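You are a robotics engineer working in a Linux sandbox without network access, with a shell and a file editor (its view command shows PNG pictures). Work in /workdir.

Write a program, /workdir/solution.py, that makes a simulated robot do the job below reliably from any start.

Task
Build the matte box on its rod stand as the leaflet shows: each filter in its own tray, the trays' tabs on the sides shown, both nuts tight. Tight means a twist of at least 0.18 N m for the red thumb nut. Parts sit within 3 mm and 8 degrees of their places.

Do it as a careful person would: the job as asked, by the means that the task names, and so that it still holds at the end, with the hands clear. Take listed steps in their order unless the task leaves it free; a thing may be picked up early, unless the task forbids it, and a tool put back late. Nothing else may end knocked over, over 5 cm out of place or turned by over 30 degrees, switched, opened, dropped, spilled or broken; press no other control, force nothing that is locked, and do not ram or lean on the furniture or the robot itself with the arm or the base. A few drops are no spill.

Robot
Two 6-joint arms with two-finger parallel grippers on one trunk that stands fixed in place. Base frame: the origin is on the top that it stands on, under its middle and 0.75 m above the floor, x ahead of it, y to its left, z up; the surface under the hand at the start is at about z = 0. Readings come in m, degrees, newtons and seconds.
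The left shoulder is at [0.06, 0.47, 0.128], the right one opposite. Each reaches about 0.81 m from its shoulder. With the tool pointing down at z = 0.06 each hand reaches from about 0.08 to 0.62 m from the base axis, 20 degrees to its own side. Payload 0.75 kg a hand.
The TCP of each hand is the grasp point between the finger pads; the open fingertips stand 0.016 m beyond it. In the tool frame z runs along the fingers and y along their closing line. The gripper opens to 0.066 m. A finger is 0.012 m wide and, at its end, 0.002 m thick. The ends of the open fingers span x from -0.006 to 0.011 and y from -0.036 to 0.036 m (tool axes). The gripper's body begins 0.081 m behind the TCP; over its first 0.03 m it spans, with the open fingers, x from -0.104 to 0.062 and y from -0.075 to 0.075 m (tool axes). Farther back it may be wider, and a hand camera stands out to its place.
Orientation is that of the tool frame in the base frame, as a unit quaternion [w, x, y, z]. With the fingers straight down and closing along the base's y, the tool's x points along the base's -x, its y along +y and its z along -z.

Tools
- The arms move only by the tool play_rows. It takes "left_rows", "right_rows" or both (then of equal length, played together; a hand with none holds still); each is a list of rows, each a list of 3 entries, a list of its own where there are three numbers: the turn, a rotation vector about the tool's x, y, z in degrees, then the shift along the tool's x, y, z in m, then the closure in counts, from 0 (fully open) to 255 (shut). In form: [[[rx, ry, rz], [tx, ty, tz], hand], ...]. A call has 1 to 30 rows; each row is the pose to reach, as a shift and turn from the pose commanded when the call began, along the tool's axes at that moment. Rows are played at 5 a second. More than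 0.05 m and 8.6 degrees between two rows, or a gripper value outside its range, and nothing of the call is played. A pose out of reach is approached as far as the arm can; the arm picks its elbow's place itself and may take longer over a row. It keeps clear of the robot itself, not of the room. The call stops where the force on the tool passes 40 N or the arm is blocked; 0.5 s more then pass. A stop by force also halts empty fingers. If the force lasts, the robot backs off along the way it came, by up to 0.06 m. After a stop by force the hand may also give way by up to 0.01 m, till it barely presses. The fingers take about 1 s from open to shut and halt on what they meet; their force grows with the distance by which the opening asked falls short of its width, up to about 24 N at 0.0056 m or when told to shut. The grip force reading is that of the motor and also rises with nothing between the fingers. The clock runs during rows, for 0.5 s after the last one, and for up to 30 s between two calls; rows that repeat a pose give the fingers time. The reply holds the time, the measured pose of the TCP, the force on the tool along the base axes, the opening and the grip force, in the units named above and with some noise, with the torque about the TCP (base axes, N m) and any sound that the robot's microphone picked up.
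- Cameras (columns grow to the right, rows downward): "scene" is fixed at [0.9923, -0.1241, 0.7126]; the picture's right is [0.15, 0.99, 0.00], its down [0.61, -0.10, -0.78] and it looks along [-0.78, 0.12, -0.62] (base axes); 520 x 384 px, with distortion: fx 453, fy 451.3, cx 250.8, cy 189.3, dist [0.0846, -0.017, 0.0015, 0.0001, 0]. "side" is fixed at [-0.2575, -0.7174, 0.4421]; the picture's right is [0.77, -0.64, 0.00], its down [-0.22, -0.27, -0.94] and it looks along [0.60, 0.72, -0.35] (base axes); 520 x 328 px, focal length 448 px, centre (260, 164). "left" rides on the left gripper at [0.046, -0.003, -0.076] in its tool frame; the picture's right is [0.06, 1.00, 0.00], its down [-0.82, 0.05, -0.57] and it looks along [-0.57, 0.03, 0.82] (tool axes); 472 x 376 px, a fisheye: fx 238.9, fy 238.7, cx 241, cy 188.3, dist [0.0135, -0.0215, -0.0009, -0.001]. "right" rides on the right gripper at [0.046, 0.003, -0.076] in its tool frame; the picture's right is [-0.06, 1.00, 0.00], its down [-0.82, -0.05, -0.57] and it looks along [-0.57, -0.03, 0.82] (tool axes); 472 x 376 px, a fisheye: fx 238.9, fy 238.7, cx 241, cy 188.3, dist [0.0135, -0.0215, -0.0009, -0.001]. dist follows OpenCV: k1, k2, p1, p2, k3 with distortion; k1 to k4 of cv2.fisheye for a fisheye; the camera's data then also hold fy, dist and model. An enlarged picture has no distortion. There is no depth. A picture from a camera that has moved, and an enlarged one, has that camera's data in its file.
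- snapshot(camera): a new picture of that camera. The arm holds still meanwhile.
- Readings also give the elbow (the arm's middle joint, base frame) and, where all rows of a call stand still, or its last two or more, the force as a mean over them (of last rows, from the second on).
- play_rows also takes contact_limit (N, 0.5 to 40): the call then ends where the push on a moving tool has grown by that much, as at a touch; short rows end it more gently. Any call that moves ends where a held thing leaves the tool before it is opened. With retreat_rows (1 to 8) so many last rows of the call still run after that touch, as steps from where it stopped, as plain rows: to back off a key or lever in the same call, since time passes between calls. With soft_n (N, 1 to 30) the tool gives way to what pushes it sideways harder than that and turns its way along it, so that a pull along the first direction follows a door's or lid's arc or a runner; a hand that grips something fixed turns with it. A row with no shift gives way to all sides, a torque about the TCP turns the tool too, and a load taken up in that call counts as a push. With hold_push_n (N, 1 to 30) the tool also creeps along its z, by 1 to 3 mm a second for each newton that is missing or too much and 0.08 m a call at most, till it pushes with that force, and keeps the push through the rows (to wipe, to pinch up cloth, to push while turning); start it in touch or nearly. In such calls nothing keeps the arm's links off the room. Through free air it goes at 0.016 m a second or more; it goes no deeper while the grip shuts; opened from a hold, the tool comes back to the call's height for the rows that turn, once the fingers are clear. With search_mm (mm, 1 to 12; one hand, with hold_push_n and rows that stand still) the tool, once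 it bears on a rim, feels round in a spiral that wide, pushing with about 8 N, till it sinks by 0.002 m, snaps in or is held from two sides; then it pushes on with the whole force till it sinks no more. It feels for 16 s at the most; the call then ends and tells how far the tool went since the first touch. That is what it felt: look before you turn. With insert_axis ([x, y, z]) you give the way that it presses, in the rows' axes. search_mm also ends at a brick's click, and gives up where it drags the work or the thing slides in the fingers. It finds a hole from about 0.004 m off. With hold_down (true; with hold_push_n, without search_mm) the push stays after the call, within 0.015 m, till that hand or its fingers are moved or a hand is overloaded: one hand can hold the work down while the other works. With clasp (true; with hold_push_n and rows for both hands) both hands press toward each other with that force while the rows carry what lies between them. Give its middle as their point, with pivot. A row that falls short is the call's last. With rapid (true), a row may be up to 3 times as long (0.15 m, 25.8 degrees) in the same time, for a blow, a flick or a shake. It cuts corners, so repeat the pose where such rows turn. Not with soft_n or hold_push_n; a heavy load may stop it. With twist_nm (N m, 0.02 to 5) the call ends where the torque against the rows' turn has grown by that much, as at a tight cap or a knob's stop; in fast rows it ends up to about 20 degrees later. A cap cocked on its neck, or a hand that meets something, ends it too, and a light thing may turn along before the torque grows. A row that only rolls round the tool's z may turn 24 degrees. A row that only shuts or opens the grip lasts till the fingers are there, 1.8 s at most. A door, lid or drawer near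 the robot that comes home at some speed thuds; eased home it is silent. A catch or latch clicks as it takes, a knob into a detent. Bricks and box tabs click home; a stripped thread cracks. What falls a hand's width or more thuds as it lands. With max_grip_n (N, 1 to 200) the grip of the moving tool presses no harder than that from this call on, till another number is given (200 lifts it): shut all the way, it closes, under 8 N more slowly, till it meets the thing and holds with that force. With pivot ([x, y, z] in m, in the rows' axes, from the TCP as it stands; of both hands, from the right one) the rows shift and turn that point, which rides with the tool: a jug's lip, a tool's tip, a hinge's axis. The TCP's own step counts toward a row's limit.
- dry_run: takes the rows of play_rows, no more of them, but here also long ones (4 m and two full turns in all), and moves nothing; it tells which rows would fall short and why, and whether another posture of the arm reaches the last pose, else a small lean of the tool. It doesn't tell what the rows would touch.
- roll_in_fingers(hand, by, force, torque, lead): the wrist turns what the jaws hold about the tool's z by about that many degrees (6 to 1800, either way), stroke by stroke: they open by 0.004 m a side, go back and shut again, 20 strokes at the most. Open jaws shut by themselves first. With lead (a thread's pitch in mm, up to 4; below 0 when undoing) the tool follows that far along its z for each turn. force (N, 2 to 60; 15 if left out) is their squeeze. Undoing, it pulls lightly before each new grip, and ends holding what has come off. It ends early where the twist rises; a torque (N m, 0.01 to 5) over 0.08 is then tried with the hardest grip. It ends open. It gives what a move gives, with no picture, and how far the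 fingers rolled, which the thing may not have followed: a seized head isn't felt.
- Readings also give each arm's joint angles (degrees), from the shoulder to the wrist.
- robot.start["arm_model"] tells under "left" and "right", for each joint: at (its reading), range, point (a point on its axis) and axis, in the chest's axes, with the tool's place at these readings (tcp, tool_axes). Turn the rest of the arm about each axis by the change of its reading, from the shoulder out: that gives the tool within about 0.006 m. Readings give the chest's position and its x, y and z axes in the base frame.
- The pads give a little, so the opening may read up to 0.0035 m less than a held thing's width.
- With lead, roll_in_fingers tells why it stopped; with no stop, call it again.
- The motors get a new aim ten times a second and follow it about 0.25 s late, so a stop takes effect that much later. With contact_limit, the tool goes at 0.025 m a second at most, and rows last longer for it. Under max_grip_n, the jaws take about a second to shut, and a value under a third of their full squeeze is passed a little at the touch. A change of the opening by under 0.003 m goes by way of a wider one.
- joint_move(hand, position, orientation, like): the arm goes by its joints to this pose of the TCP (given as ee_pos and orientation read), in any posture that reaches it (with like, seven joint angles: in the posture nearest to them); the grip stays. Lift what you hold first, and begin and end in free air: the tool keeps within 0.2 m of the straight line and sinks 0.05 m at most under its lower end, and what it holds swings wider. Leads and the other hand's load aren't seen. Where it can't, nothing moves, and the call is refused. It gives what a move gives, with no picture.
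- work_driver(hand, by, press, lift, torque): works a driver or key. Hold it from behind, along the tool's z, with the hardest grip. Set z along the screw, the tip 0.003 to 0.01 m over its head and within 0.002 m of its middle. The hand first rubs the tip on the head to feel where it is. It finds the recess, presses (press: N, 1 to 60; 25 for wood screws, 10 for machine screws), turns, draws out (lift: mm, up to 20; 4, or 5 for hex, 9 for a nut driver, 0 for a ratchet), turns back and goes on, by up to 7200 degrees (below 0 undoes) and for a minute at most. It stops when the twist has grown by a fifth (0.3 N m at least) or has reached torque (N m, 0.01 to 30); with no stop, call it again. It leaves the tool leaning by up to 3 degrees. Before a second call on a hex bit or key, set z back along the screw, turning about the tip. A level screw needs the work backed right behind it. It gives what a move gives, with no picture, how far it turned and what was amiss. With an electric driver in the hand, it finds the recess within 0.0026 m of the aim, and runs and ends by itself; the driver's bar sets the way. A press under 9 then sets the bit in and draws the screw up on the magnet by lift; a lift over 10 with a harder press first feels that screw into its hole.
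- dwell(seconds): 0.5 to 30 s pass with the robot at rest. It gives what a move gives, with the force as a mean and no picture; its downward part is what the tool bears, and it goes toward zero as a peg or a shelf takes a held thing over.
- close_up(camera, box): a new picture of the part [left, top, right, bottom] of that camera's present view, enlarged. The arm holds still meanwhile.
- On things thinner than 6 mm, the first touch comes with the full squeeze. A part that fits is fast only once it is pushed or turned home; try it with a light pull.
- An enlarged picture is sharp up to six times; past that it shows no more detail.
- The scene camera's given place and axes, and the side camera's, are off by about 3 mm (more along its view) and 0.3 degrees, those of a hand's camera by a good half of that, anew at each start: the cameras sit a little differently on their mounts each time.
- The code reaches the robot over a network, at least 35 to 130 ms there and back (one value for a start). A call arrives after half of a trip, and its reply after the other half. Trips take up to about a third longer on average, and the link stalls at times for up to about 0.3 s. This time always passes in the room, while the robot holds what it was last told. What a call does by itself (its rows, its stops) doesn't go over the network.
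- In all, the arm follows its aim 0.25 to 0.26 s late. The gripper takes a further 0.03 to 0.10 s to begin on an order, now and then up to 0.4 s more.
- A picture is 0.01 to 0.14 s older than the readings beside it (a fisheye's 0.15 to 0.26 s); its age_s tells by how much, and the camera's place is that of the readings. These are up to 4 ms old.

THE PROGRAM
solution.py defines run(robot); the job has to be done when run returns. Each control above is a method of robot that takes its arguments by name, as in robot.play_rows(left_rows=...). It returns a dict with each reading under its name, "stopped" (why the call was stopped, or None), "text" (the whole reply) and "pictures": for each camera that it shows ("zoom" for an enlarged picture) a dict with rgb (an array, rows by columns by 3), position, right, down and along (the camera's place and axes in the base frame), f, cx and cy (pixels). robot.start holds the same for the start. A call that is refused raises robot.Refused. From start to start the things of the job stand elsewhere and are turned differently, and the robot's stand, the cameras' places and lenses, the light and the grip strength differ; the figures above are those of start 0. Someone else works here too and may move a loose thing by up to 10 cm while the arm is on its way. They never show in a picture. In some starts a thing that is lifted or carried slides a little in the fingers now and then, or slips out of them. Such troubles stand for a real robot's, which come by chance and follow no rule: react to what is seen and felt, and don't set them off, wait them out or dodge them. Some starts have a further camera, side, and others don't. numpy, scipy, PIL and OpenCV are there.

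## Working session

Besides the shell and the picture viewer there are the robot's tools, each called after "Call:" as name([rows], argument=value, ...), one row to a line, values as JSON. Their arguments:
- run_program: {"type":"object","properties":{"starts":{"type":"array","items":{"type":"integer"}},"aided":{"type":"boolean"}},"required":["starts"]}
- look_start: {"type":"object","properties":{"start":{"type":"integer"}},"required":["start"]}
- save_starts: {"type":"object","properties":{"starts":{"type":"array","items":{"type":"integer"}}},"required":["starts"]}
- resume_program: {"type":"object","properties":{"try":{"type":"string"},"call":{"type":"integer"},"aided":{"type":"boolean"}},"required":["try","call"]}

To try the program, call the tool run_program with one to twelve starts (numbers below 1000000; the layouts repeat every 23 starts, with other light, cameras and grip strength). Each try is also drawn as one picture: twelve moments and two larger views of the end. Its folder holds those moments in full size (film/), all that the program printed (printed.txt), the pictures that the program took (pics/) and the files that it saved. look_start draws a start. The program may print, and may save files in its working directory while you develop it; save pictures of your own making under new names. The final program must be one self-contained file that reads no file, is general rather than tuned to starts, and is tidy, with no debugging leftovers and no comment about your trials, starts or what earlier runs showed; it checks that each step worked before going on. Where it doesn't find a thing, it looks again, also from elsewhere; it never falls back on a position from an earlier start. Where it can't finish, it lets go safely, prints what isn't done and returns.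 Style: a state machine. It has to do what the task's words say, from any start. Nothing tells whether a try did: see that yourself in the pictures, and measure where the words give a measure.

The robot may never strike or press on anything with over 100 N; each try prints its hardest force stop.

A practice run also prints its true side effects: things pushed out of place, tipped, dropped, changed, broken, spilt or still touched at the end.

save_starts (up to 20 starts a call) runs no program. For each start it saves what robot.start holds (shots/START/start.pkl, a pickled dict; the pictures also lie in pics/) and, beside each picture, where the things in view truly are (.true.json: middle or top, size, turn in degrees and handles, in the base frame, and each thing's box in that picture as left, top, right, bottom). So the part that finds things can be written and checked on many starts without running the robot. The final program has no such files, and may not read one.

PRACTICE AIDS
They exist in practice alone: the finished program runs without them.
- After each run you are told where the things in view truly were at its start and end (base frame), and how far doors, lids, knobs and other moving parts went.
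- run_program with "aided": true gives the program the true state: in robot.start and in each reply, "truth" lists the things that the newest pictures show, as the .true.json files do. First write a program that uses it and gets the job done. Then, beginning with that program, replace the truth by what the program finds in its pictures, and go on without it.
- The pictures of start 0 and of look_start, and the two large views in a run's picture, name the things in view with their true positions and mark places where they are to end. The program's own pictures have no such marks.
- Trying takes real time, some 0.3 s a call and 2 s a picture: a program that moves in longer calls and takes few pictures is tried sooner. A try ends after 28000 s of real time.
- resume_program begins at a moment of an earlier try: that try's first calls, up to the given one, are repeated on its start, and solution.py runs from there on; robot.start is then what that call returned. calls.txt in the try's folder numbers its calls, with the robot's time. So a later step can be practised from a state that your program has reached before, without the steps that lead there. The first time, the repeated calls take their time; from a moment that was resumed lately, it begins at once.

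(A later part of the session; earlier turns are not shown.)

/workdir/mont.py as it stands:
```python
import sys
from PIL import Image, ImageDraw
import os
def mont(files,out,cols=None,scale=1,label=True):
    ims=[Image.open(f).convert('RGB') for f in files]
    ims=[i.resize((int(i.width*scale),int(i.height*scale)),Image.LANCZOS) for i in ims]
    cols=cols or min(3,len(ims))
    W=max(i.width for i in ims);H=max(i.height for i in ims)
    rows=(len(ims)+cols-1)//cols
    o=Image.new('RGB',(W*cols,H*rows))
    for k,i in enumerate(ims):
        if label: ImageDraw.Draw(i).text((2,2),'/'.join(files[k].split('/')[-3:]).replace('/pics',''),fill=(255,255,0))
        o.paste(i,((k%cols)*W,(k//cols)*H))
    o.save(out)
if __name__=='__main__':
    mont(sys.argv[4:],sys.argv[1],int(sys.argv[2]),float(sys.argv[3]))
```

```bash
cd /workdir; cat src/d_vision.py
```

```text
# ---------------------------------------------------------------- seeing: solids fitted to pictures

class Link:
    """One rigid step of a chain of frames. With a spread (mm, degrees) a fit may correct it."""

    def __init__(self, T, spread=None):
        self.T = np.array(T)
        self.trust(spread)

    def trust(self, spread, about=np.eye(4)):
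        """Takes the present value as the expected one, within this spread along the axes of a frame on it."""
        self.expected = self.T.copy()
        self.weight = None
        if spread is not None:
            spread = np.r_[np.broadcast_to(spread[0], 3) * MM, np.broadcast_to(spread[1], 3) * DEG]
            root = adjoint(inv(about)) / spread[:, None]
            self.weight = root.T @ root
        return self


def chain_pose(chain):
    T = np.eye(4)
    for link in chain:
        T = T @ link.T
    return T


class Body:
    """A shape at the end of a chain of links. One that is not fitted only hides the others."""

    def __init__(self, shape, chain, fitted=True):
        self.shape, self.chain, self.fitted = shape, list(chain), fitted

    @property
    def T(self):
        return chain_pose(self.chain)


def camera_pose(data):
    u, _, vt = np.linalg.svd(np.c_[data["right"], data["down"], data["along"]])
    return pose(u @ vt, data["position"])


class Picture:
    """An image, its lens, the chain of links that ends at the camera, and the bodies that may show in it."""

    def __init__(self, data, chain, bodies=()):
        self.data, self.rgb = data, np.asarray(data["rgb"])
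        self.image = cv2.GaussianBlur(self.rgb.astype(np.float32), (0, 0), 0.8)
        self.size = np.array(self.rgb.shape[1::-1])
        self.focal = np.array([data["f"], data.get("fy") or data["f"]], float)
        self.centre = np.array([data["cx"], data["cy"]], float) - 0.5
        self.model, self.dist = data.get("model"), data.get("dist")
        self.chain, self.bodies = list(chain), list(bodies)
        self.free, self._maps = np.ones(self.rgb.shape[:2], bool), {}

    @property
    def T(self):
        return chain_pose(self.chain)

    def lens(self, p):
        """Pixels of points given in the camera's frame."""
        if self.model == "fisheye":
            r = np.hypot(p[..., 0], p[..., 1]) + 1e-12
            angle = np.minimum(np.arctan2(r, p[..., 2]), 1.5)
            a2, k = angle * angle, self.dist
            xy = p[..., :2] * (angle * (1 + a2 * (k[0] + a2 * (k[1] + a2 * (k[2] + a2 * k[3])))) / r)[..., None]
        else:
            xy = p[..., :2] / np.maximum(p[..., 2:], 1e-3)
            if self.dist is not None:
                k1, k2, p1, p2, k3 = self.dist
                x, y = xy[..., 0], xy[..., 1]
                r2 = np.minimum(x * x + y * y, 1.5)
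                gain = 1 + r2 * (k1 + r2 * (k2 + r2 * k3))
                xy = np.stack([x * gain + 2 * p1 * x * y + p2 * (r2 + 2 * x * x),
                               y * gain + p1 * (r2 + 2 * y * y) + 2 * p2 * x * y], -1)
        return xy * self.focal + self.centre

    def pixels(self, points):
        return self.lens(apply(inv(self.T), points))

    def rays(self, pixels):
        """Directions in the base frame through these pixels."""
        xy = ((np.asarray(pixels, float).reshape(-1, 1, 2)) - self.centre) / self.focal
        if self.model == "fisheye":
            xy = cv2.fisheye.undistortPoints(xy, np.eye(3), np.asarray(self.dist, float))
        elif self.dist is not None:
            xy = cv2.undistortPoints(xy, np.eye(3), np.asarray(self.dist, float))
        return unit(np.c_[xy.reshape(-1, 2), np.ones(len(xy))]) @ self.T[:3, :3].T

    def inside(self, uv, margin=2):
        ok = ((uv >= margin) & (uv <= self.size - 1 - margin)).all(-1)
        if self.model == "fisheye":
            ok &= np.linalg.norm((uv - self.centre) / self.focal, axis=-1) < 0.97
        return ok

    def hidden(self, points, skip=None):
        """Which of these points (base frame) lie behind one of the bodies."""
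        hidden, eye = np.zeros(len(points), bool), self.T[:3, 3]
        for body in self.bodies:
            if body.shape is not skip and not hidden.all():
                back = inv(body.T)
                hidden[~hidden] = body.shape.blocks(apply(back, points[~hidden]), apply(back, eye))
        return hidden

    def orientation_maps(self, tolerance):
        """For eight directions, how clear an edge across that direction lies within the tolerance (px)."""
        if tolerance not in self._maps:
            soft = cv2.GaussianBlur(self.image, (0, 0), 0.7)
            gx, gy = (cv2.Sobel(soft, cv2.CV_32F, dx, 1 - dx, scale=1 / 8) for dx in (1, 0))
            xx, yy, xy = (gx * gx).mean(2), (gy * gy).mean(2), (gx * gy).mean(2)
            strength = np.sqrt(np.hypot(xx - yy, 2 * xy))
            strength = strength ** 2 / (strength ** 2 + 3.0 ** 2)
            angle = 0.5 * np.arctan2(2 * xy, xx - yy)
            disc = cv2.getStructuringElement(cv2.MORPH_ELLIPSE, (2 * (tolerance // 2) + 1,) * 2)
            maps = []
            for k in range(8):
                response = cv2.dilate(strength * np.cos(angle - k * np.pi / 8) ** 16, disc)
                maps.append(cv2.GaussianBlur(response, (0, 0), tolerance / 2.5))
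            maps = np.array(maps)
            self._maps[tolerance] = maps - 0.7 * maps.mean(0)
        return self._maps[tolerance]


class Marks:
    """Points on the edges of one body that a picture should show."""

    def __init__(self, picture, body, spacing, margin=2):
        self.picture, self.body = picture, body
        e = body.shape.edges
        to_camera = inv(picture.T) @ body.T
        eye = inv(to_camera)[:3, 3]
        view = unit(eye - (e["a"] + e["b"]) / 2)
        face1, face2 = (e["n1"] * view).sum(1), (e["n2"] * view).sum(1)
        outline = (face1 * face2 < 0) & (e["kind"] != FLAT)
        shown = np.where(e["kind"] == ROUND, outline, (e["kind"] == FLAT) | (np.maximum(face1, face2) > 0))
        depth = np.maximum(np.linalg.norm(eye - (e["a"] + e["b"]) / 2, axis=1), 0.05)
        length = np.linalg.norm(np.cross(e["b"] - e["a"], view), axis=1) / depth * picture.focal[0]
        total = np.floor(np.cumsum(np.where(shown, np.minimum(length / spacing, 200), 0)) + 0.5).astype(int)
        counts = np.diff(np.r_[0, total])
        index = np.repeat(np.arange(len(counts)), counts)
        part = (np.arange(len(index)) - np.repeat(total - counts, counts) + 0.5) / counts[index]
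        points = e["a"][index] + part[:, None] * (e["b"] - e["a"])[index]
        seen = apply(to_camera, points)
        keep = picture.inside(picture.lens(seen), margin) & (seen[:, 2] > 0.02)
        probes = apply(body.T, points[keep] + 0.15 * MM * e["free"][index[keep]])
        keep[keep] = ~picture.hidden(probes, None if body.shape is BOARD else BOARD)
        index, points = index[keep], points[keep]
        self.index, self.part, self.outline = index, part[keep], outline[index]
        self.weights = np.where(self.outline, 1.0, 0.4)
        self.shares = body.shape.crispness * self.weights / np.hypot(1, counts[index] * spacing / 150)
        self.tangents = unit(e["b"] - e["a"])[index]
        self.outward = unit(np.cross(self.tangents, eye - points))
        self.outward *= np.where((self.outward * e["free"][index]).sum(1) < 0, -1, 1)[:, None]
        rounded = np.where(self.outline[:, None], self.outward, e["free"][index])
        self.points = points + e["bevel"][index, None] * (rounded - (e["n1"] + e["n2"])[index])

    def __len__(self):
        return len(self.points)

    def project(self, T=None):
        """Pixels of the marks and the edges' normals there, pointing out of the body."""
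        T = inv(self.picture.T) @ (self.body.T if T is None else T)
        uv = self.picture.lens(apply(T, self.points))
        along = unit(self.picture.lens(apply(T, self.points + 0.2 * MM * self.tangents)) - uv)
        out = self.picture.lens(apply(T, self.points + 0.2 * MM * self.outward)) - uv
        normal = along[:, ::-1] * (1, -1)
        return uv, normal * np.where((normal * out).sum(1) < 0, -1, 1)[:, None]

    def scan(self, reach):
        """Reads the picture across each mark and keeps the clearness and the place of the steps found."""
        self.origin, self.normal = self.project()
        steps = np.arange(-reach - 2, reach + 3, dtype=np.float32)
        line = self.origin[:, None] + steps[None, :, None] * self.normal[:, None]
        along = self.normal[:, None, ::-1] * (1, -1)
        profile = sum(cv2.remap(self.picture.image, (line + s * along).astype(np.float32), None, cv2.INTER_LINEAR,
                                borderMode=cv2.BORDER_REPLICATE) for s in (-3, -1, 1, 3)) / 4
        slope = np.sqrt((((profile[:, 2:] - profile[:, :-2]) / 2) ** 2).mean(2))
        left, mid, right = slope[:, :-2], slope[:, 1:-1], slope[:, 2:]
        peak = (mid >= left) & (mid > right) & (mid > 1.0) & self.picture.inside(line[:, 2:-2], 1)
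        self.places = steps[2:-2] + np.where(peak, 0.5 * (left - right) / np.minimum(left - 2 * mid + right, -1e-6), 0)
        self.clearness = np.where(peak, mid ** 2 / (mid ** 2 + 3.5 ** 2) * (1 + mid / 40), 0)

    def match(self, width):
        """For each mark, how far (px) the likely step lies from its present place, and how sure that is."""
        uv = self.picture.pixels(apply(self.body.T, self.points))
        offsets = self.places - ((uv - self.origin) * self.normal).sum(1)[:, None]
        odds = self.clearness * np.exp(-0.5 * (offsets / width) ** 2)
        best = odds.argmax(1)[:, None]
        top = np.take_along_axis(odds, best, 1)[:, 0]
        return np.take_along_axis(offsets, best, 1)[:, 0], top / (odds.sum(1) + 0.15)

    def jacobian(self, columns, size):
        """How each mark moves along its normal (px) with the twists of the links."""
        camera = self.picture.T
        points = apply(self.body.T, self.points)
        seen = apply(inv(camera), points)
        uv = self.picture.lens(seen)
        slope = np.stack([((self.picture.lens(seen + 1e-6 * axis) - uv) * self.normal).sum(1) for axis in np.eye(3)], 1)
        slope = slope @ camera[:3, :3].T / 1e-6
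        J = np.zeros((len(points), size))
        for chain, sign in ((self.body.chain, 1), (self.picture.chain, -1)):
            T = np.eye(4)
            for link in chain:
                T = T @ link.T
                if link in columns:
                    k = columns[link]
                    J[:, k:k + 3] += sign * slope @ T[:3, :3]
                    J[:, k + 3:k + 6] += sign * np.cross(points - T[:3, 3], slope) @ T[:3, :3]
        return J


def marks_of(pictures, spacing, margin=2):
    found = [Marks(p, body, spacing, margin) for p in pictures for body in p.bodies if body.fitted]
    return [m for m in found if len(m)]


class Fit:
    """Corrects the free links so that the bodies' edges lie on the steps in the pictures."""

    def __init__(self, pictures, widths=(6, 3, 1.5, 1), spacing=8):
        links = [link for p in pictures for chain in [p.chain] + [b.chain for b in p.bodies if b.fitted]
                 for link in chain if link.weight is not None]
        self.columns = {link: 6 * k for k, link in enumerate(dict.fromkeys(links))}
        for width in widths:
            self.marks = marks_of(pictures, spacing)
            for m in self.marks:
                m.scan(int(3 * width) + 1)
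            for narrowing in (1.0, 0.85, 0.7):
                self.step(max(width * narrowing, 0.9))

    def step(self, width):
        size = 6 * len(self.columns)
        H, g = np.zeros((size, size)), np.zeros(size)
        for link, k in self.columns.items():
            H[k:k + 6, k:k + 6] = link.weight
            g[k:k + 6] = link.weight @ to_twist(inv(link.T) @ link.expected)
        for m in self.marks:
            offset, sure = m.match(width)
            J = m.jacobian(self.columns, size)
            w = sure * m.shares / (1.0 + 0.5 * width) ** 2
            H += J.T @ (w[:, None] * J)
            g += J.T @ (w * offset)
        self.covariance = np.linalg.inv(H)
        delta = self.covariance @ g
        for link, k in self.columns.items():
            link.T = link.T @ from_twist(delta[k:k + 6])

    def marks_beyond(self, link):
        return [m for m in self.marks if link is None or link in m.body.chain]

    def support(self, link=None, width=1.2):
        """The share of the outlines that lies on a step, and the number of marks that this rests on."""
        hits = [(np.abs(offset) < width)[m.outline] & (sure > 0.25)[m.outline]
                for m in self.marks_beyond(link) for offset, sure in [m.match(width)]]
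        hits = np.concatenate(hits) if hits else np.zeros(0)
        return hits.sum() / max(len(hits), 1), len(hits)

    def merit(self, link=None, width=1.0):
        """How well the marks, or those of the bodies beyond a link, lie on steps: from 0 to 1."""
        hits, total = 0.0, 3.0
        for m in self.marks_beyond(link):
            offset, sure = m.match(width)
            hits += (np.minimum(2 * sure, 1) * np.exp(-0.5 * (offset / (0.9 * width)) ** 2)) @ m.shares
            total += m.shares.sum()
        return hits / total

    def doubts(self, link):
        """Twists of 1 mm along which the link is least well known."""
        k = self.columns[link]
        covariance = self.covariance[k:k + 6, k:k + 6]
        ways = np.linalg.eigh(covariance[:3, :3])[1].T[::-1]
        return [covariance[:, :3] @ way / (way @ covariance[:3, :3] @ way) * MM for way in ways]

    def spread(self, link):
        """The standard deviations of a link's twist (mm, degrees)."""
        k = self.columns[link]
        return np.sqrt(np.diag(self.covariance)[k:k + 6]) / np.r_[[MM] * 3, [DEG] * 3]


def best_fit(pictures, link, starts, widths, spacing, shakes=(), enough=1.0):
    """Fits from several poses of a link, then from poses so many mm off the best, and keeps the best."""
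    links = [link for p in pictures for chain in [p.chain] + [b.chain for b in p.bodies] for link in chain
             if link.weight is not None]
    judged = None if any(link in p.chain for p in pictures) else link
    best = (-1.0, None, [link.T for link in links])

    def attempt(T, values, widths):
        for other, value in zip(links, values):
            other.T = value
        link.T = T
        fit = Fit(pictures, widths, spacing)
        return max(best, (fit.merit(judged, widths[-1] ** 0.5), fit, [link.T for link in links]), key=lambda result: result[0])

    first = best[2]
    for T in starts:
        best = attempt(T, first, widths) if best[0] < enough else best
    for size, k, sign in product(shakes, (0, 1), SIDES):
        if best[0] < enough and link in best[1].columns:
            T = best[2][links.index(link)]
            best = attempt(T @ from_twist(sign * size * best[1].doubts(link)[k]), best[2], widths[-3:])
    for other, value in zip(links, best[2]):
        other.T = value
    return best[1]


def direction_bins(normal):
    return np.round(np.arctan2(normal[..., 1], normal[..., 0]) / (np.pi / 8)).astype(int) % 8


def aim_camera(picture, link, degrees, rolls=(0,), tolerance=4):
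    """Turns a link about its camera so that the bodies beyond that link fall on the picture's edges."""
    reach = int(picture.focal[0] * degrees * DEG) + 1
    marks = [m for m in marks_of([picture], 9, -reach // 2) if link not in m.body.chain]
    if not marks:
        return 0.0
    points = np.vstack([apply(inv(picture.T) @ m.body.T, m.points) for m in marks])
    bins = direction_bins(np.vstack([m.project()[1] for m in marks]))
    weights = np.concatenate([m.weights for m in marks])
    maps = picture.orientation_maps(tolerance)
    view = unit(unit(points).mean(0))
    across = unit(np.cross(view, (1, 0, 0)))
    axes = np.array([across, np.cross(view, across), view])
    step = 0.75 * tolerance / picture.focal[0] * (view[2] if picture.model is None else 1.0)
    grid = np.arange(-int(degrees * DEG / step), int(degrees * DEG / step) + 1) * step
    best = (-np.inf, None)
    for roll in rolls:
        turns = np.stack(np.meshgrid(grid, grid, [roll * DEG]), -1).reshape(-1, 3)
        rolled = points @ rotvec_matrix(view * roll * DEG).T
        uv = picture.lens(rolled)
        flow = np.array([(picture.lens(rolled + 1e-4 * np.cross(a, rolled)) - uv) / 1e-4 for a in axes[:2]])
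        moved = (uv + np.tensordot(turns[:, :2], flow, 1) + 0.5).astype(np.int32)
        u, v = moved[..., 0], moved[..., 1]
        ok = (u >= 0) & (v >= 0) & (u < picture.size[0]) & (v < picture.size[1])
        scores = (maps[bins, v * ok, u * ok] * ok) @ weights / weights.sum()
        if scores.max() > best[0]:
            best = (scores.max(), turns[scores.argmax()])
    swing = rotvec_matrix(best[1][:2] @ axes[:2]) @ rotvec_matrix(view * best[1][2])
    after = chain_pose(picture.chain[picture.chain.index(link) + 1:])
    link.T = link.T @ after @ pose(swing.T) @ inv(after)
    return best[0]


def search(pictures, link, poses, tile, step, tolerance):
    """Slides the bodies beyond a link over a square tile round each pose; gives (score, pose), the best first."""
    ticks = np.arange(-int(tile / 2 / step), int(tile / 2 / step) + 1) * step
    grid = np.array(list(product(ticks, ticks)))
    maps = [(p.orientation_maps(tolerance) - 0.08) * p.free for p in pictures]
    found = []
    for link.T in poses:
        total, count = np.zeros(len(grid)), 10.0
        for picture, scores in zip(pictures, maps):
            for body in picture.bodies:
                m = Marks(picture, body, 1.5 * tolerance) if body.fitted and link in body.chain else ()
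                if len(m):
                    uv, normal = m.project()
                    flow = np.array([picture.pixels(apply(body.T, m.points) + MM * way) - uv for way in np.eye(3)[:2]]) / MM
                    moved = np.clip(uv + np.tensordot(grid, flow, 1) + 0.5, 0, picture.size - 1).astype(np.int32)
                    total += scores[direction_bins(normal), moved[..., 1], moved[..., 0]] @ m.weights
                    count += m.weights.sum()
        found.append((total.max() / np.sqrt(count), shift(*grid[total.argmax()]) @ link.T))
    return sorted(found, key=lambda item: -item[0])


def distinct(found, distance, degrees, most):
    """The best poses that differ from one another."""
    poses = []
    for _, T in found:
        if all(apart > distance or angle > degrees for apart, angle in (gap(T, other) for other in poses)):
            poses.append(T)
        if len(poses) == most:
            break
    return poses
```

```bash
cd /workdir; cat src/a_geom.py src/b_solid.py; sed -n 1,76p src/e_kin.py | grep -n "def \|\"\"\""
```

```text
from contextlib import suppress
from enum import Enum, auto
from functools import cached_property
from itertools import product

import cv2
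import numpy as np
from scipy.sparse.csgraph import dijkstra
from scipy.spatial.transform import Rotation

MM = 1e-3
DEG = np.pi / 180
UP = np.array([0.0, 0.0, 1.0])


# ---------------------------------------------------------------- poses (4 x 4 matrices)

def unit(v):
    v = np.asarray(v, float)
    return v / (np.linalg.norm(v, axis=-1, keepdims=True) + 1e-12)


def pose(rotation=None, position=(0, 0, 0)):
    T = np.eye(4)
    if rotation is not None:
        T[:3, :3] = rotation
    T[:3, 3] = position
    return T


def shift(x=0.0, y=0.0, z=0.0):
    return pose(None, (x, y, z))


def rotvec_matrix(v):
    return cv2.Rodrigues(np.asarray(v, float))[0]


def matrix_rotvec(R):
    return Rotation.from_matrix(R).as_rotvec()


def turn(axis, degrees):
    axis = np.eye(3)["xyz".index(axis)] if isinstance(axis, str) else unit(axis)
    return pose(rotvec_matrix(axis * degrees * DEG))


def inv(T):
    return pose(T[:3, :3].T, -T[:3, :3].T @ T[:3, 3])


def apply(T, points):
    return np.asarray(points, float) @ T[:3, :3].T + T[:3, 3]


def from_twist(v):
    return pose(rotvec_matrix(v[3:]), v[:3])


def to_twist(T):
    return np.r_[T[:3, 3], matrix_rotvec(T[:3, :3])]


def adjoint(T):
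    """Takes twists along the axes of this pose to those of its parent frame."""
    A = np.kron(np.eye(2), T[:3, :3])
    A[:3, 3:] = np.cross(T[:3, 3], T[:3, :3].T).T
    return A


def blend(A, B, s):
    return A @ from_twist(s * to_twist(inv(A) @ B))


def gap(A, B):
    """Distance (m) and angle (degrees) between two poses."""
    v = to_twist(inv(A) @ B)
    return np.linalg.norm(v[:3]), np.linalg.norm(v[3:]) / DEG


def heading(T):
    return np.arctan2(T[1, 0] - T[0, 1], T[0, 0] + T[1, 1]) / DEG


def lean(T):
    return np.arccos(np.clip(T[2, 2], -1, 1)) / DEG


def wrap(degrees):
    return (degrees + 180.0) % 360.0 - 180.0


def around(point, radius):
    return np.asarray(point) + radius * np.vstack([np.eye(3), -np.eye(3)])


def note(*words):
    pass
# ---------------------------------------------------------------- solids

FLAT, CONVEX, ROUND = range(3)


class Piece:
    """A convex solid lofted between two polygons given in mm."""

    def __init__(self, low, high, bevel=0.0, smooth=False, bore=None, drawn=True):
        n = len(low)
        self.points = np.vstack([low, high]).astype(float) * MM
        self.bevel, self.bore, self.drawn = bevel * MM, bore, drawn
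        faces = [list(range(n)), list(range(n, 2 * n))]
        faces += [[i, (i + 1) % n, n + (i + 1) % n, n + i] for i in range(n)]
        normals, offsets = [], []
        for face in faces:
            corners = self.points[face]
            middle = corners.mean(0)
            normal = unit(np.cross(corners - middle, np.roll(corners, -1, 0) - middle).sum(0) * 1e6)
            normal *= np.sign(normal @ (middle - self.points.mean(0)))
            normals.append(normal)
            offsets.append(normal @ middle)
        self.normals, self.offsets = np.array(normals), np.array(offsets)
        self.edges = []
        for i in range(n):
            j = (i + 1) % n
            self.edges += [(i, j, 0, 2 + i, False), (n + i, n + j, 1, 2 + i, False),
                           (j, n + j, 2 + i, 2 + j, smooth)]


def prism(outline, axis, low, high, **options):
    """A polygon drawn out along an axis; its coordinates are the two other axes in order."""
    return Piece(*(np.insert(np.array(outline, float), "xyz".index(axis), level, axis=1)
                   for level in (low, high)), **options)


def box(x0, x1, y0, y1, z0, z1, **options):
    return prism([(x0, y0), (x1, y0), (x1, y1), (x0, y1)], "z", z0, z1, **options)


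def circle(a, b, radius, n=24):
    angle = np.arange(n) * 2 * np.pi / n
    radius = radius * 2 / (1 + np.cos(np.pi / n))
    return np.c_[a + radius * np.cos(angle), b + radius * np.sin(angle)]


def rod(a, b, radius, axis, low, high, n=24, **options):
    return prism(circle(a, b, radius, n), axis, low, high, smooth=True, **options)


def cone(low, high):
    """A piece round the z axis between two circles, each given as (radius, level)."""
    return Piece(*(np.c_[circle(0, 0, radius), np.full(24, level)] for radius, level in (low, high)), smooth=True)


def ring(a, b, radius, axis, level, n=24):
    """The line segments of a circle that is drawn on a face."""
    points = np.insert(circle(a, b, radius, n), "xyz".index(axis), level, axis=1)
    return list(zip(points, np.roll(points, -1, 0)))


def frame(corners):
    """The line segments of a polygon that is drawn on a face."""
    return list(zip(corners, corners[1:] + corners[:1]))


class Shape:
    """A rigid thing: convex pieces, the edges of their union, and lines drawn on their faces."""

    def __init__(self, pieces, lines=(), crispness=1.0):
        self.pieces, self.lines, self.crispness = pieces, list(lines), crispness
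        self.points = np.vstack([p.points for p in pieces])
        self.low, self.high = self.points.min(0), self.points.max(0)
        self.middle = (self.low + self.high) / 2
        self.radius = np.linalg.norm(self.points - self.middle, axis=1).max()
        self.normals = np.vstack([p.normals for p in pieces]).astype(np.float32)
        self.offsets = np.concatenate([p.offsets for p in pieces]).astype(np.float32)
        self.first = np.cumsum([0] + [len(p.offsets) for p in pieces[:-1]])

    @cached_property
    def samples(self):
        """Points along the edges of the pieces."""
        runs = [np.linspace(p.points[i], p.points[j], 2 + int(np.linalg.norm(p.points[i] - p.points[j]) / (9 * MM)))
                for p in self.pieces for i, j, *_ in p.edges]
        points = np.vstack([self.points] + runs)
        return points[np.unique(np.round(points / (2 * MM)), axis=0, return_index=True)[1]]

    def distance(self, points):
        """A lower bound of the points' distance from the solid; below zero inside."""
        height = np.asarray(points, np.float32) @ self.normals.T - self.offsets
        return np.maximum.reduceat(height, self.first, axis=1).min(1)

    def blocks(self, points, eye):
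        """Which of the points the solid hides from the eye."""
        hidden = np.zeros(len(points), bool)
        ray = eye - points
        along = np.clip(((self.middle - points) * ray).sum(1) / (ray * ray).sum(1), 0, 1)
        near = np.linalg.norm(points + along[:, None] * ray - self.middle, axis=1) < self.radius
        if not near.any():
            return hidden
        points, ray = points[near], ray[near]
        height = points.astype(np.float32) @ self.normals.T - self.offsets
        slope = ray.astype(np.float32) @ self.normals.T
        slope[np.abs(slope) < 1e-9] = 1e-9
        t = -height / slope
        enter = np.maximum.reduceat(np.where(slope < 0, t, 0), self.first, axis=1)
        leave = np.minimum.reduceat(np.where(slope > 0, t, 1), self.first, axis=1)
        hit = leave > enter
        for k, piece in enumerate(self.pieces):
            if piece.bore is not None:
                y, z, radius = np.array(piece.bore) * MM
                ends = [points + s[:, k, None] * ray for s in (enter, leave)]
                hit[:, k] &= np.maximum(*(np.hypot(e[:, 1] - y, e[:, 2] - z) for e in ends)) > radius + 0.3 * MM
        hidden[near] = hit.any(1)
        return hidden

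    @cached_property
    def edges(self):
        """Arrays over the edges: ends a and b, face normals n1 and n2, the free side, the bevel and the kind."""
        rows = [row for k, piece in enumerate(self.pieces) if piece.drawn for row in self._edges_of(k, piece)]
        for k, (a, b) in enumerate(self.lines):
            a, b = np.array(a) * MM, np.array(b) * MM
            ways = np.vstack([np.eye(3), -np.eye(3)])
            free = ways[np.argmax(self.distance((a + b) / 2 + 0.3 * MM * ways))]
            rows.append((a, b, free, free, free, 0.0, FLAT, (-1, k, 0, 0.0, 1.0)))
        names = ("a", "b", "n1", "n2", "free", "bevel", "kind", "source")
        return {name: np.array(column) for name, column in zip(names, zip(*rows))}

    def _edges_of(self, index, piece):
        for i, j, f1, f2, smooth in piece.edges:
            a, b, n1, n2 = piece.points[i], piece.points[j], piece.normals[f1], piece.normals[f2]
            count = int(np.clip(np.linalg.norm(b - a) / MM, 1, 120))
            probes = a + ((np.arange(count) + 0.5) / count)[:, None] * (b - a)
            duals = np.linalg.pinv(np.array([n1, n2])).T
            sides = np.array([duals[0] - duals[1], duals[1] - duals[0], duals[0] + duals[1]])
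            filled = np.array([self.distance(probes + 0.05 * MM * side) < 0 for side in sides])
            code = np.where(~filled.any(0), 3, np.where(filled.sum(0) == 2, np.argmin(filled, 0), -1))
            cuts = np.r_[0, np.flatnonzero(np.diff(code)) + 1, count]
            for start, end in zip(cuts[:-1], cuts[1:]):
                if code[start] < 0 or (smooth and code[start] != 3):
                    continue
                convex = code[start] == 3
                s0, s1 = start / count, end / count
                yield (a + s0 * (b - a), a + s1 * (b - a), n1, n2, unit(sides[min(code[start], 2)]),
                       piece.bevel if convex and not smooth else 0.0,
                       ROUND if smooth else CONVEX if convex else FLAT, (index, i, j, s0, s1))


def clearance(a, b, a_in_b, enough):
    """About how far two shapes are apart, up to enough."""
    for one, other, T in ((a, b, a_in_b), (b, a, inv(a_in_b))):
        points = apply(T, one.samples)
        near = ((points > other.low - enough) & (points < other.high + enough)).all(1)
        if near.any():
            enough = min(enough, float(other.distance(points[near]).min()))
    return enough



3:def rot_y(a):
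7:def rot_z(a):
12:    """Six joints (radians): waist, shoulder, elbow, forearm roll, wrist pitch, wrist roll."""
16:    def __init__(self, model, chest):
29:    def from_reading(self, angles):
32:    def frames(self, q):
33:        """The elbow, the wrist, the joints' axes and the tool's pose."""
43:    def forward(self, q):
46:    def jacobian(self, q):
47:        """The tool's shift and turn (base axes) for a turn of each joint."""
52:    def inverse(self, T, near=None):
53:        """The joints for a pose, whatever their limits, or None where the arm is too short."""
69:    def ease(self, q):
70:        """How far (degrees) a posture is from the joints' limits, the stretched arm and the straight wrist."""
```

```bash
cd /workdir; ls runs/032_start49 | grep -v "^ov\|^ck" ; ls runs/032_start49/film runs/029_start0/film; tail -32 runs/032_start49/log.txt | cut -c1-190; sed -n 52,76p src/e_kin.py
```

```text
calls.txt
film
film.png
log.txt
pics
printed.txt
recs.pkl
solution.py
runs/029_start0/film:
00_0s.png
01_38s.png
02_88s.png
03_157s.png
04_224s.png
05_312s.png
06_445s.png
07_620s.png
08_819s.png
09_1018s.png
10_1199s.png
11_1343s.png

runs/032_start49/film:
00_0s.png
01_32s.png
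02_105s.png
03_181s.png
04_252s.png
05_350s.png
06_489s.png
07_683s.png
08_890s.png
09_1098s.png
10_1283s.png
11_1457s.png
== TAKE orange filter #606 t 1405 real 2384 cpu 245
   measure orange filter #611 pics 196-197 l0.75/355 merit 0.85>0.86 moved [-0.1 -0.2  0.  -0.1  0.2  0.1] sd 1.20 0.81  TRUE-BELIEF [ 0.1  0.1 -0. ] yaw -90.0 tilt 0
   reach #615 [ 0.98 -1.    1.48 -0.36 -0.07  0.14] [ 0.11 -0.21  0.05  0.08 -0.13 -0.22]
   gripped #616 3.0 23.9 [ 0.01 -0.07 -0.1   0.13 -0.14 -0.25]
== PASS orange filter #617 t 1432 real 2412 cpu 247
   # 618 play_rows STOPPED stopped in row 25 (left hand): the held thing left the tool; the commanded pose is now the measured one
   SETBACK #618 PASS the orange filter slipped out of the fingers
== RECOVER orange filter #618 t 1438 real 2420 cpu 247
== SURVEY orange filter #618 t 1438 real 2420 cpu 247
   scan #622 left pic 198 (0.74, 445)
   scan #624 left pic 199 (0.71, 326)
   found orange filter 0.91 (-246.7 191.9 14.0 h-123 l95.5) TRUE-BELIEF [-0.7 -1.2 -2.2] yaw -14.0 tilt 78
== PLAN orange filter #624 t 1445 real 2431 cpu 250
   SETBACK #624 PLAN no grip suits the orange filter
== RECOVER orange filter #624 t 1445 real 2431 cpu 250
== SURVEY orange filter #624 t 1445 real 2431 cpu 250
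== PLAN orange filter #624 t 1445 real 2431 cpu 250
   SETBACK #624 PLAN no grip suits the orange filter
== RECOVER orange filter #624 t 1445 real 2432 cpu 250
== SURVEY orange filter #624 t 1445 real 2432 cpu 250
== PLAN orange filter #624 t 1445 real 2432 cpu 250
   SETBACK #624 PLAN no grip suits the orange filter
== RECOVER orange filter #624 t 1445 real 2432 cpu 250
== SURVEY orange filter #624 t 1445 real 2432 cpu 250
== PLAN orange filter #624 t 1445 real 2432 cpu 250
   SETBACK #624 PLAN no grip suits the orange filter
== RECOVER orange filter #624 t 1445 real 2432 cpu 250
== SURVEY orange filter #624 t 1445 real 2432 cpu 250
== PLAN orange filter #624 t 1445 real 2432 cpu 250
   SETBACK #624 PLAN no grip suits the orange filter
== FINISH orange filter #624 t 1445 real 2432 cpu 251
END real 2440 s, robot 1456 s, calls 626
    def inverse(self, T, near=None):
        """The joints for a pose, whatever their limits, or None where the arm is too short."""
        x, y, z = T[:3, 3] - self.hand * T[:3, 2] - self.shoulder
        reach2 = x * x + y * y + z * z
        bend = (reach2 - self.upper ** 2 - self.fore ** 2) / (2 * self.upper * self.fore)
        if abs(bend) > 1:
            return None
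        bend = np.arccos(bend)
        upper = np.arctan2(np.hypot(x, y), z) - np.arctan2(self.fore * np.sin(bend), self.upper + self.fore * np.cos(bend))
        waist = np.arctan2(y, x)
        W = (rot_z(waist) @ rot_y(upper + bend)).T @ T[:3, :3]
        q = np.array([waist, upper - self.crank, bend + self.crank, np.arctan2(W[1, 2], W[0, 2]),
                      np.arccos(np.clip(W[2, 2], -1, 1)), np.arctan2(W[2, 1], -W[2, 0])])
        if near is not None:
            q = near + wrap((q - near) / DEG) * DEG
        return q

    def ease(self, q):
        """How far (degrees) a posture is from the joints' limits, the stretched arm and the straight wrist."""
        if q is None:
            return -90.0
        room = np.r_[q - self.limits[:, 0], self.limits[:, 1] - q, (q[2] - self.crank - 14 * DEG) / 2, q[4] - 15 * DEG]
        return room.min() / DEG
```

```bash
cd /workdir; python3 mont.py view/a.png 3 0.9 runs/032_start49/ov198.png runs/032_start49/ov199.png runs/032_start49/film/11_1457s.png runs/029_start0/film/11_1343s.png runs/029_start22/film/11*.png; grep -h -B3 -A6 "left the tool" runs/029_start0/log.txt runs/029_start22/log.txt runs/030_start5/log.txt | cut -c1-170
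```

```text
   tighten #262 47.0 twist 0.17 push -9.1 w 0.02 24.4 nut in tool [7.28 1.98 4.96] TRUE-BELIEF [-0.3 -0.  -0.6] yaw -150.0 tilt 0
   tighten #267 63.0 twist 0.06 push -5.2 w 0.02 23.9 nut in tool [5.12 2.25 6.76] 
   tighten #268 47.0 twist 0.11 push -8.1 w 0.02 23.9 nut in tool [8.59 1.91 5.43] 
   # 269 play_rows STOPPED stopped in row 6 (left hand): the held thing left the tool; the commanded pose is now the measured one
   SETBACK #271 SCREW turning the nut was stopped
== RECOVER first nut #271 t 624 real 1194 cpu 97
== SURVEY first nut #271 t 624 real 1194 cpu 97
== PLAN first nut #271 t 624 real 1194 cpu 97
== SCREW first nut #271 t 624 real 1194 cpu 97
   swing #271 left 20 95 15
--
   reach #581 [-0.5  -0.08  0.11  0.19  0.08  0.12] [ 0.24 -0.15 -0.18 -0.14 -0.04 -0.1 ]
   gripped #582 3.0 23.6 [ 0.37 -0.36 -0.23 -0.14  0.09 -0.09]
== FIT grey filter #584 t 1279 real 2100 cpu 169
   # 586 play_rows STOPPED stopped in row 26 (right hand): the held thing left the tool; the commanded pose is now the measured one
   SETBACK #586 FIT the grey filter slipped out of the fingers
== RECOVER grey filter #586 t 1290 real 2111 cpu 169
== SURVEY grey filter #586 t 1290 real 2111 cpu 169
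   scan #590 right pic 135 (0.72, 330)
   scan #593 left pic 136 (0.6, 269)
   found grey filter 0.38 (25.6 54.6 2.6 h-178 l62.9) TRUE-BELIEF [ 1.7 -7.4 -0.4] yaw 178.0 tilt 90
--
   gripped #693 39.2 28.4 [ 0.01 -0.36 -0.68 -0.    0.   -0.02]
== FIT flag #694 t 1635 real 2574 cpu 271
   # 696 SOUND heard: thud
   # 696 play_rows STOPPED stopped in row 10 (right hand): the held thing left the tool; the commanded pose is now the measured one
   SETBACK #696 FIT the flag slipped out of the fingers
== RECOVER flag #696 t 1644 real 2583 cpu 271
== SURVEY flag #696 t 1644 real 2583 cpu 271
   scan #700 right pic 232 (0.7, 245)
   scan #702 right pic 233 (0.65, 278)
   found flag 0.49 (-81.5 -100.9 -14.2 h107 l10.0) TRUE-BELIEF [ 5.3  8.7 15.5] yaw 104.0 tilt 168
--
   orient #220 left pic 76 (0.68, 198) moved [ 0.18  0.1  -0.12 -0.1  -0.06  0.01]
   measure housing #221 pics 77-78 l0.68/198 merit 0.83>0.85 moved [ 0.9  0.2 -0.   0.2 -0.  -0.3] sd 0.59 0.17  TRUE-BELIEF [-0.8 -0.2  0. ] yaw 120.0 tilt 0
   reach #224 [-0.99 -1.07 -0.12 -0.2   0.03  0.11] [-0.11 -1.39  0.55 -0.23 -0.02  0.04]
   # 227 play_rows STOPPED stopped in row 8 (left hand): the held thing left the tool; the commanded pose is now the measured one
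   orient #230 left pic 79 (0.7, 77) moved [-0.16  0.21  0.23  0.12  0.13  0.05]
   measure housing #231 pics 80-81 l0.70/77 merit 0.37>0.37 moved [  2.3 -16.4 -16.7  -9.   -1.7   3.8] sd 0.41 0.27  
   orient #235 left pic 82 (0.64, 73) moved [-0.37 -0.1   0.36  0.04  0.11  0.04]
   measure housing #236 pics 83-84 l0.64/73 merit 0.34>0.37 moved [  7.3 -19.7  -5.9 -15.   -4.6   4.6] sd 0.38 0.14  
   orient #240 left pic 85 (0.63, 72) moved [-0.01 -0.04  0.13  0.04  0.05  0.01]
   measure housing #241 pics 86-87 l0.63/72 merit 0.36>0.37 moved [  4.9 -17.4 -13.7 -10.   -3.    4.3] sd 0.44 0.32  Traceback (most recent call last):
  File "/workdir/mont.py", line 16, in <module>
    mont(sys.argv[4:],sys.argv[1],int(sys.argv[2]),float(sys.argv[3]))
    ~~~~^^^^^^^^^^^^^^^^^^^^^^^^^^^^^^^^^^^^^^^^^^^^^^^^^^^^^^^^^^^^^^
  File "/workdir/mont.py", line 5, in mont
    ims=[Image.open(f).convert('RGB') for f in files]
         ~~~~~~~~~~^^^
    fp = builtins.open(filename, "rb")
FileNotFoundError: [Errno 2] No such file or directory: 'runs/032_start49/ov198.png'
```

View /workdir/view/a.png

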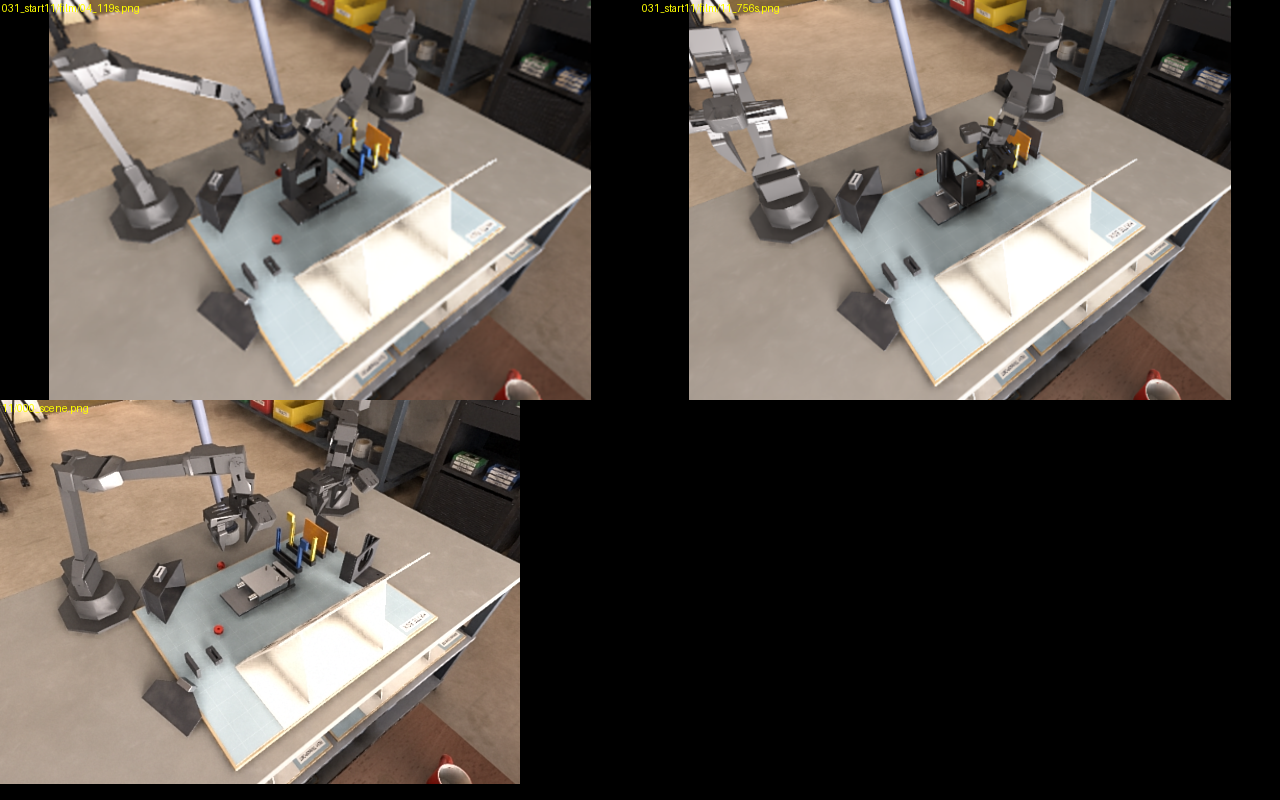

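```bash
cd /workdir; ls runs/032_start49/pics | tail -4; python3 mont.py view/a.png 3 0.8 $(ls runs/032_start49/pics/*.png | tail -2) runs/032_start49/film/11_1457s.png runs/029_start0/film/11_1343s.png runs/029_start22/film/11*.png $(ls runs/029_start22/pics/*.png | tail -1)
```

```text
679_left.json
679_left.png
681_left.json
681_left.png
```

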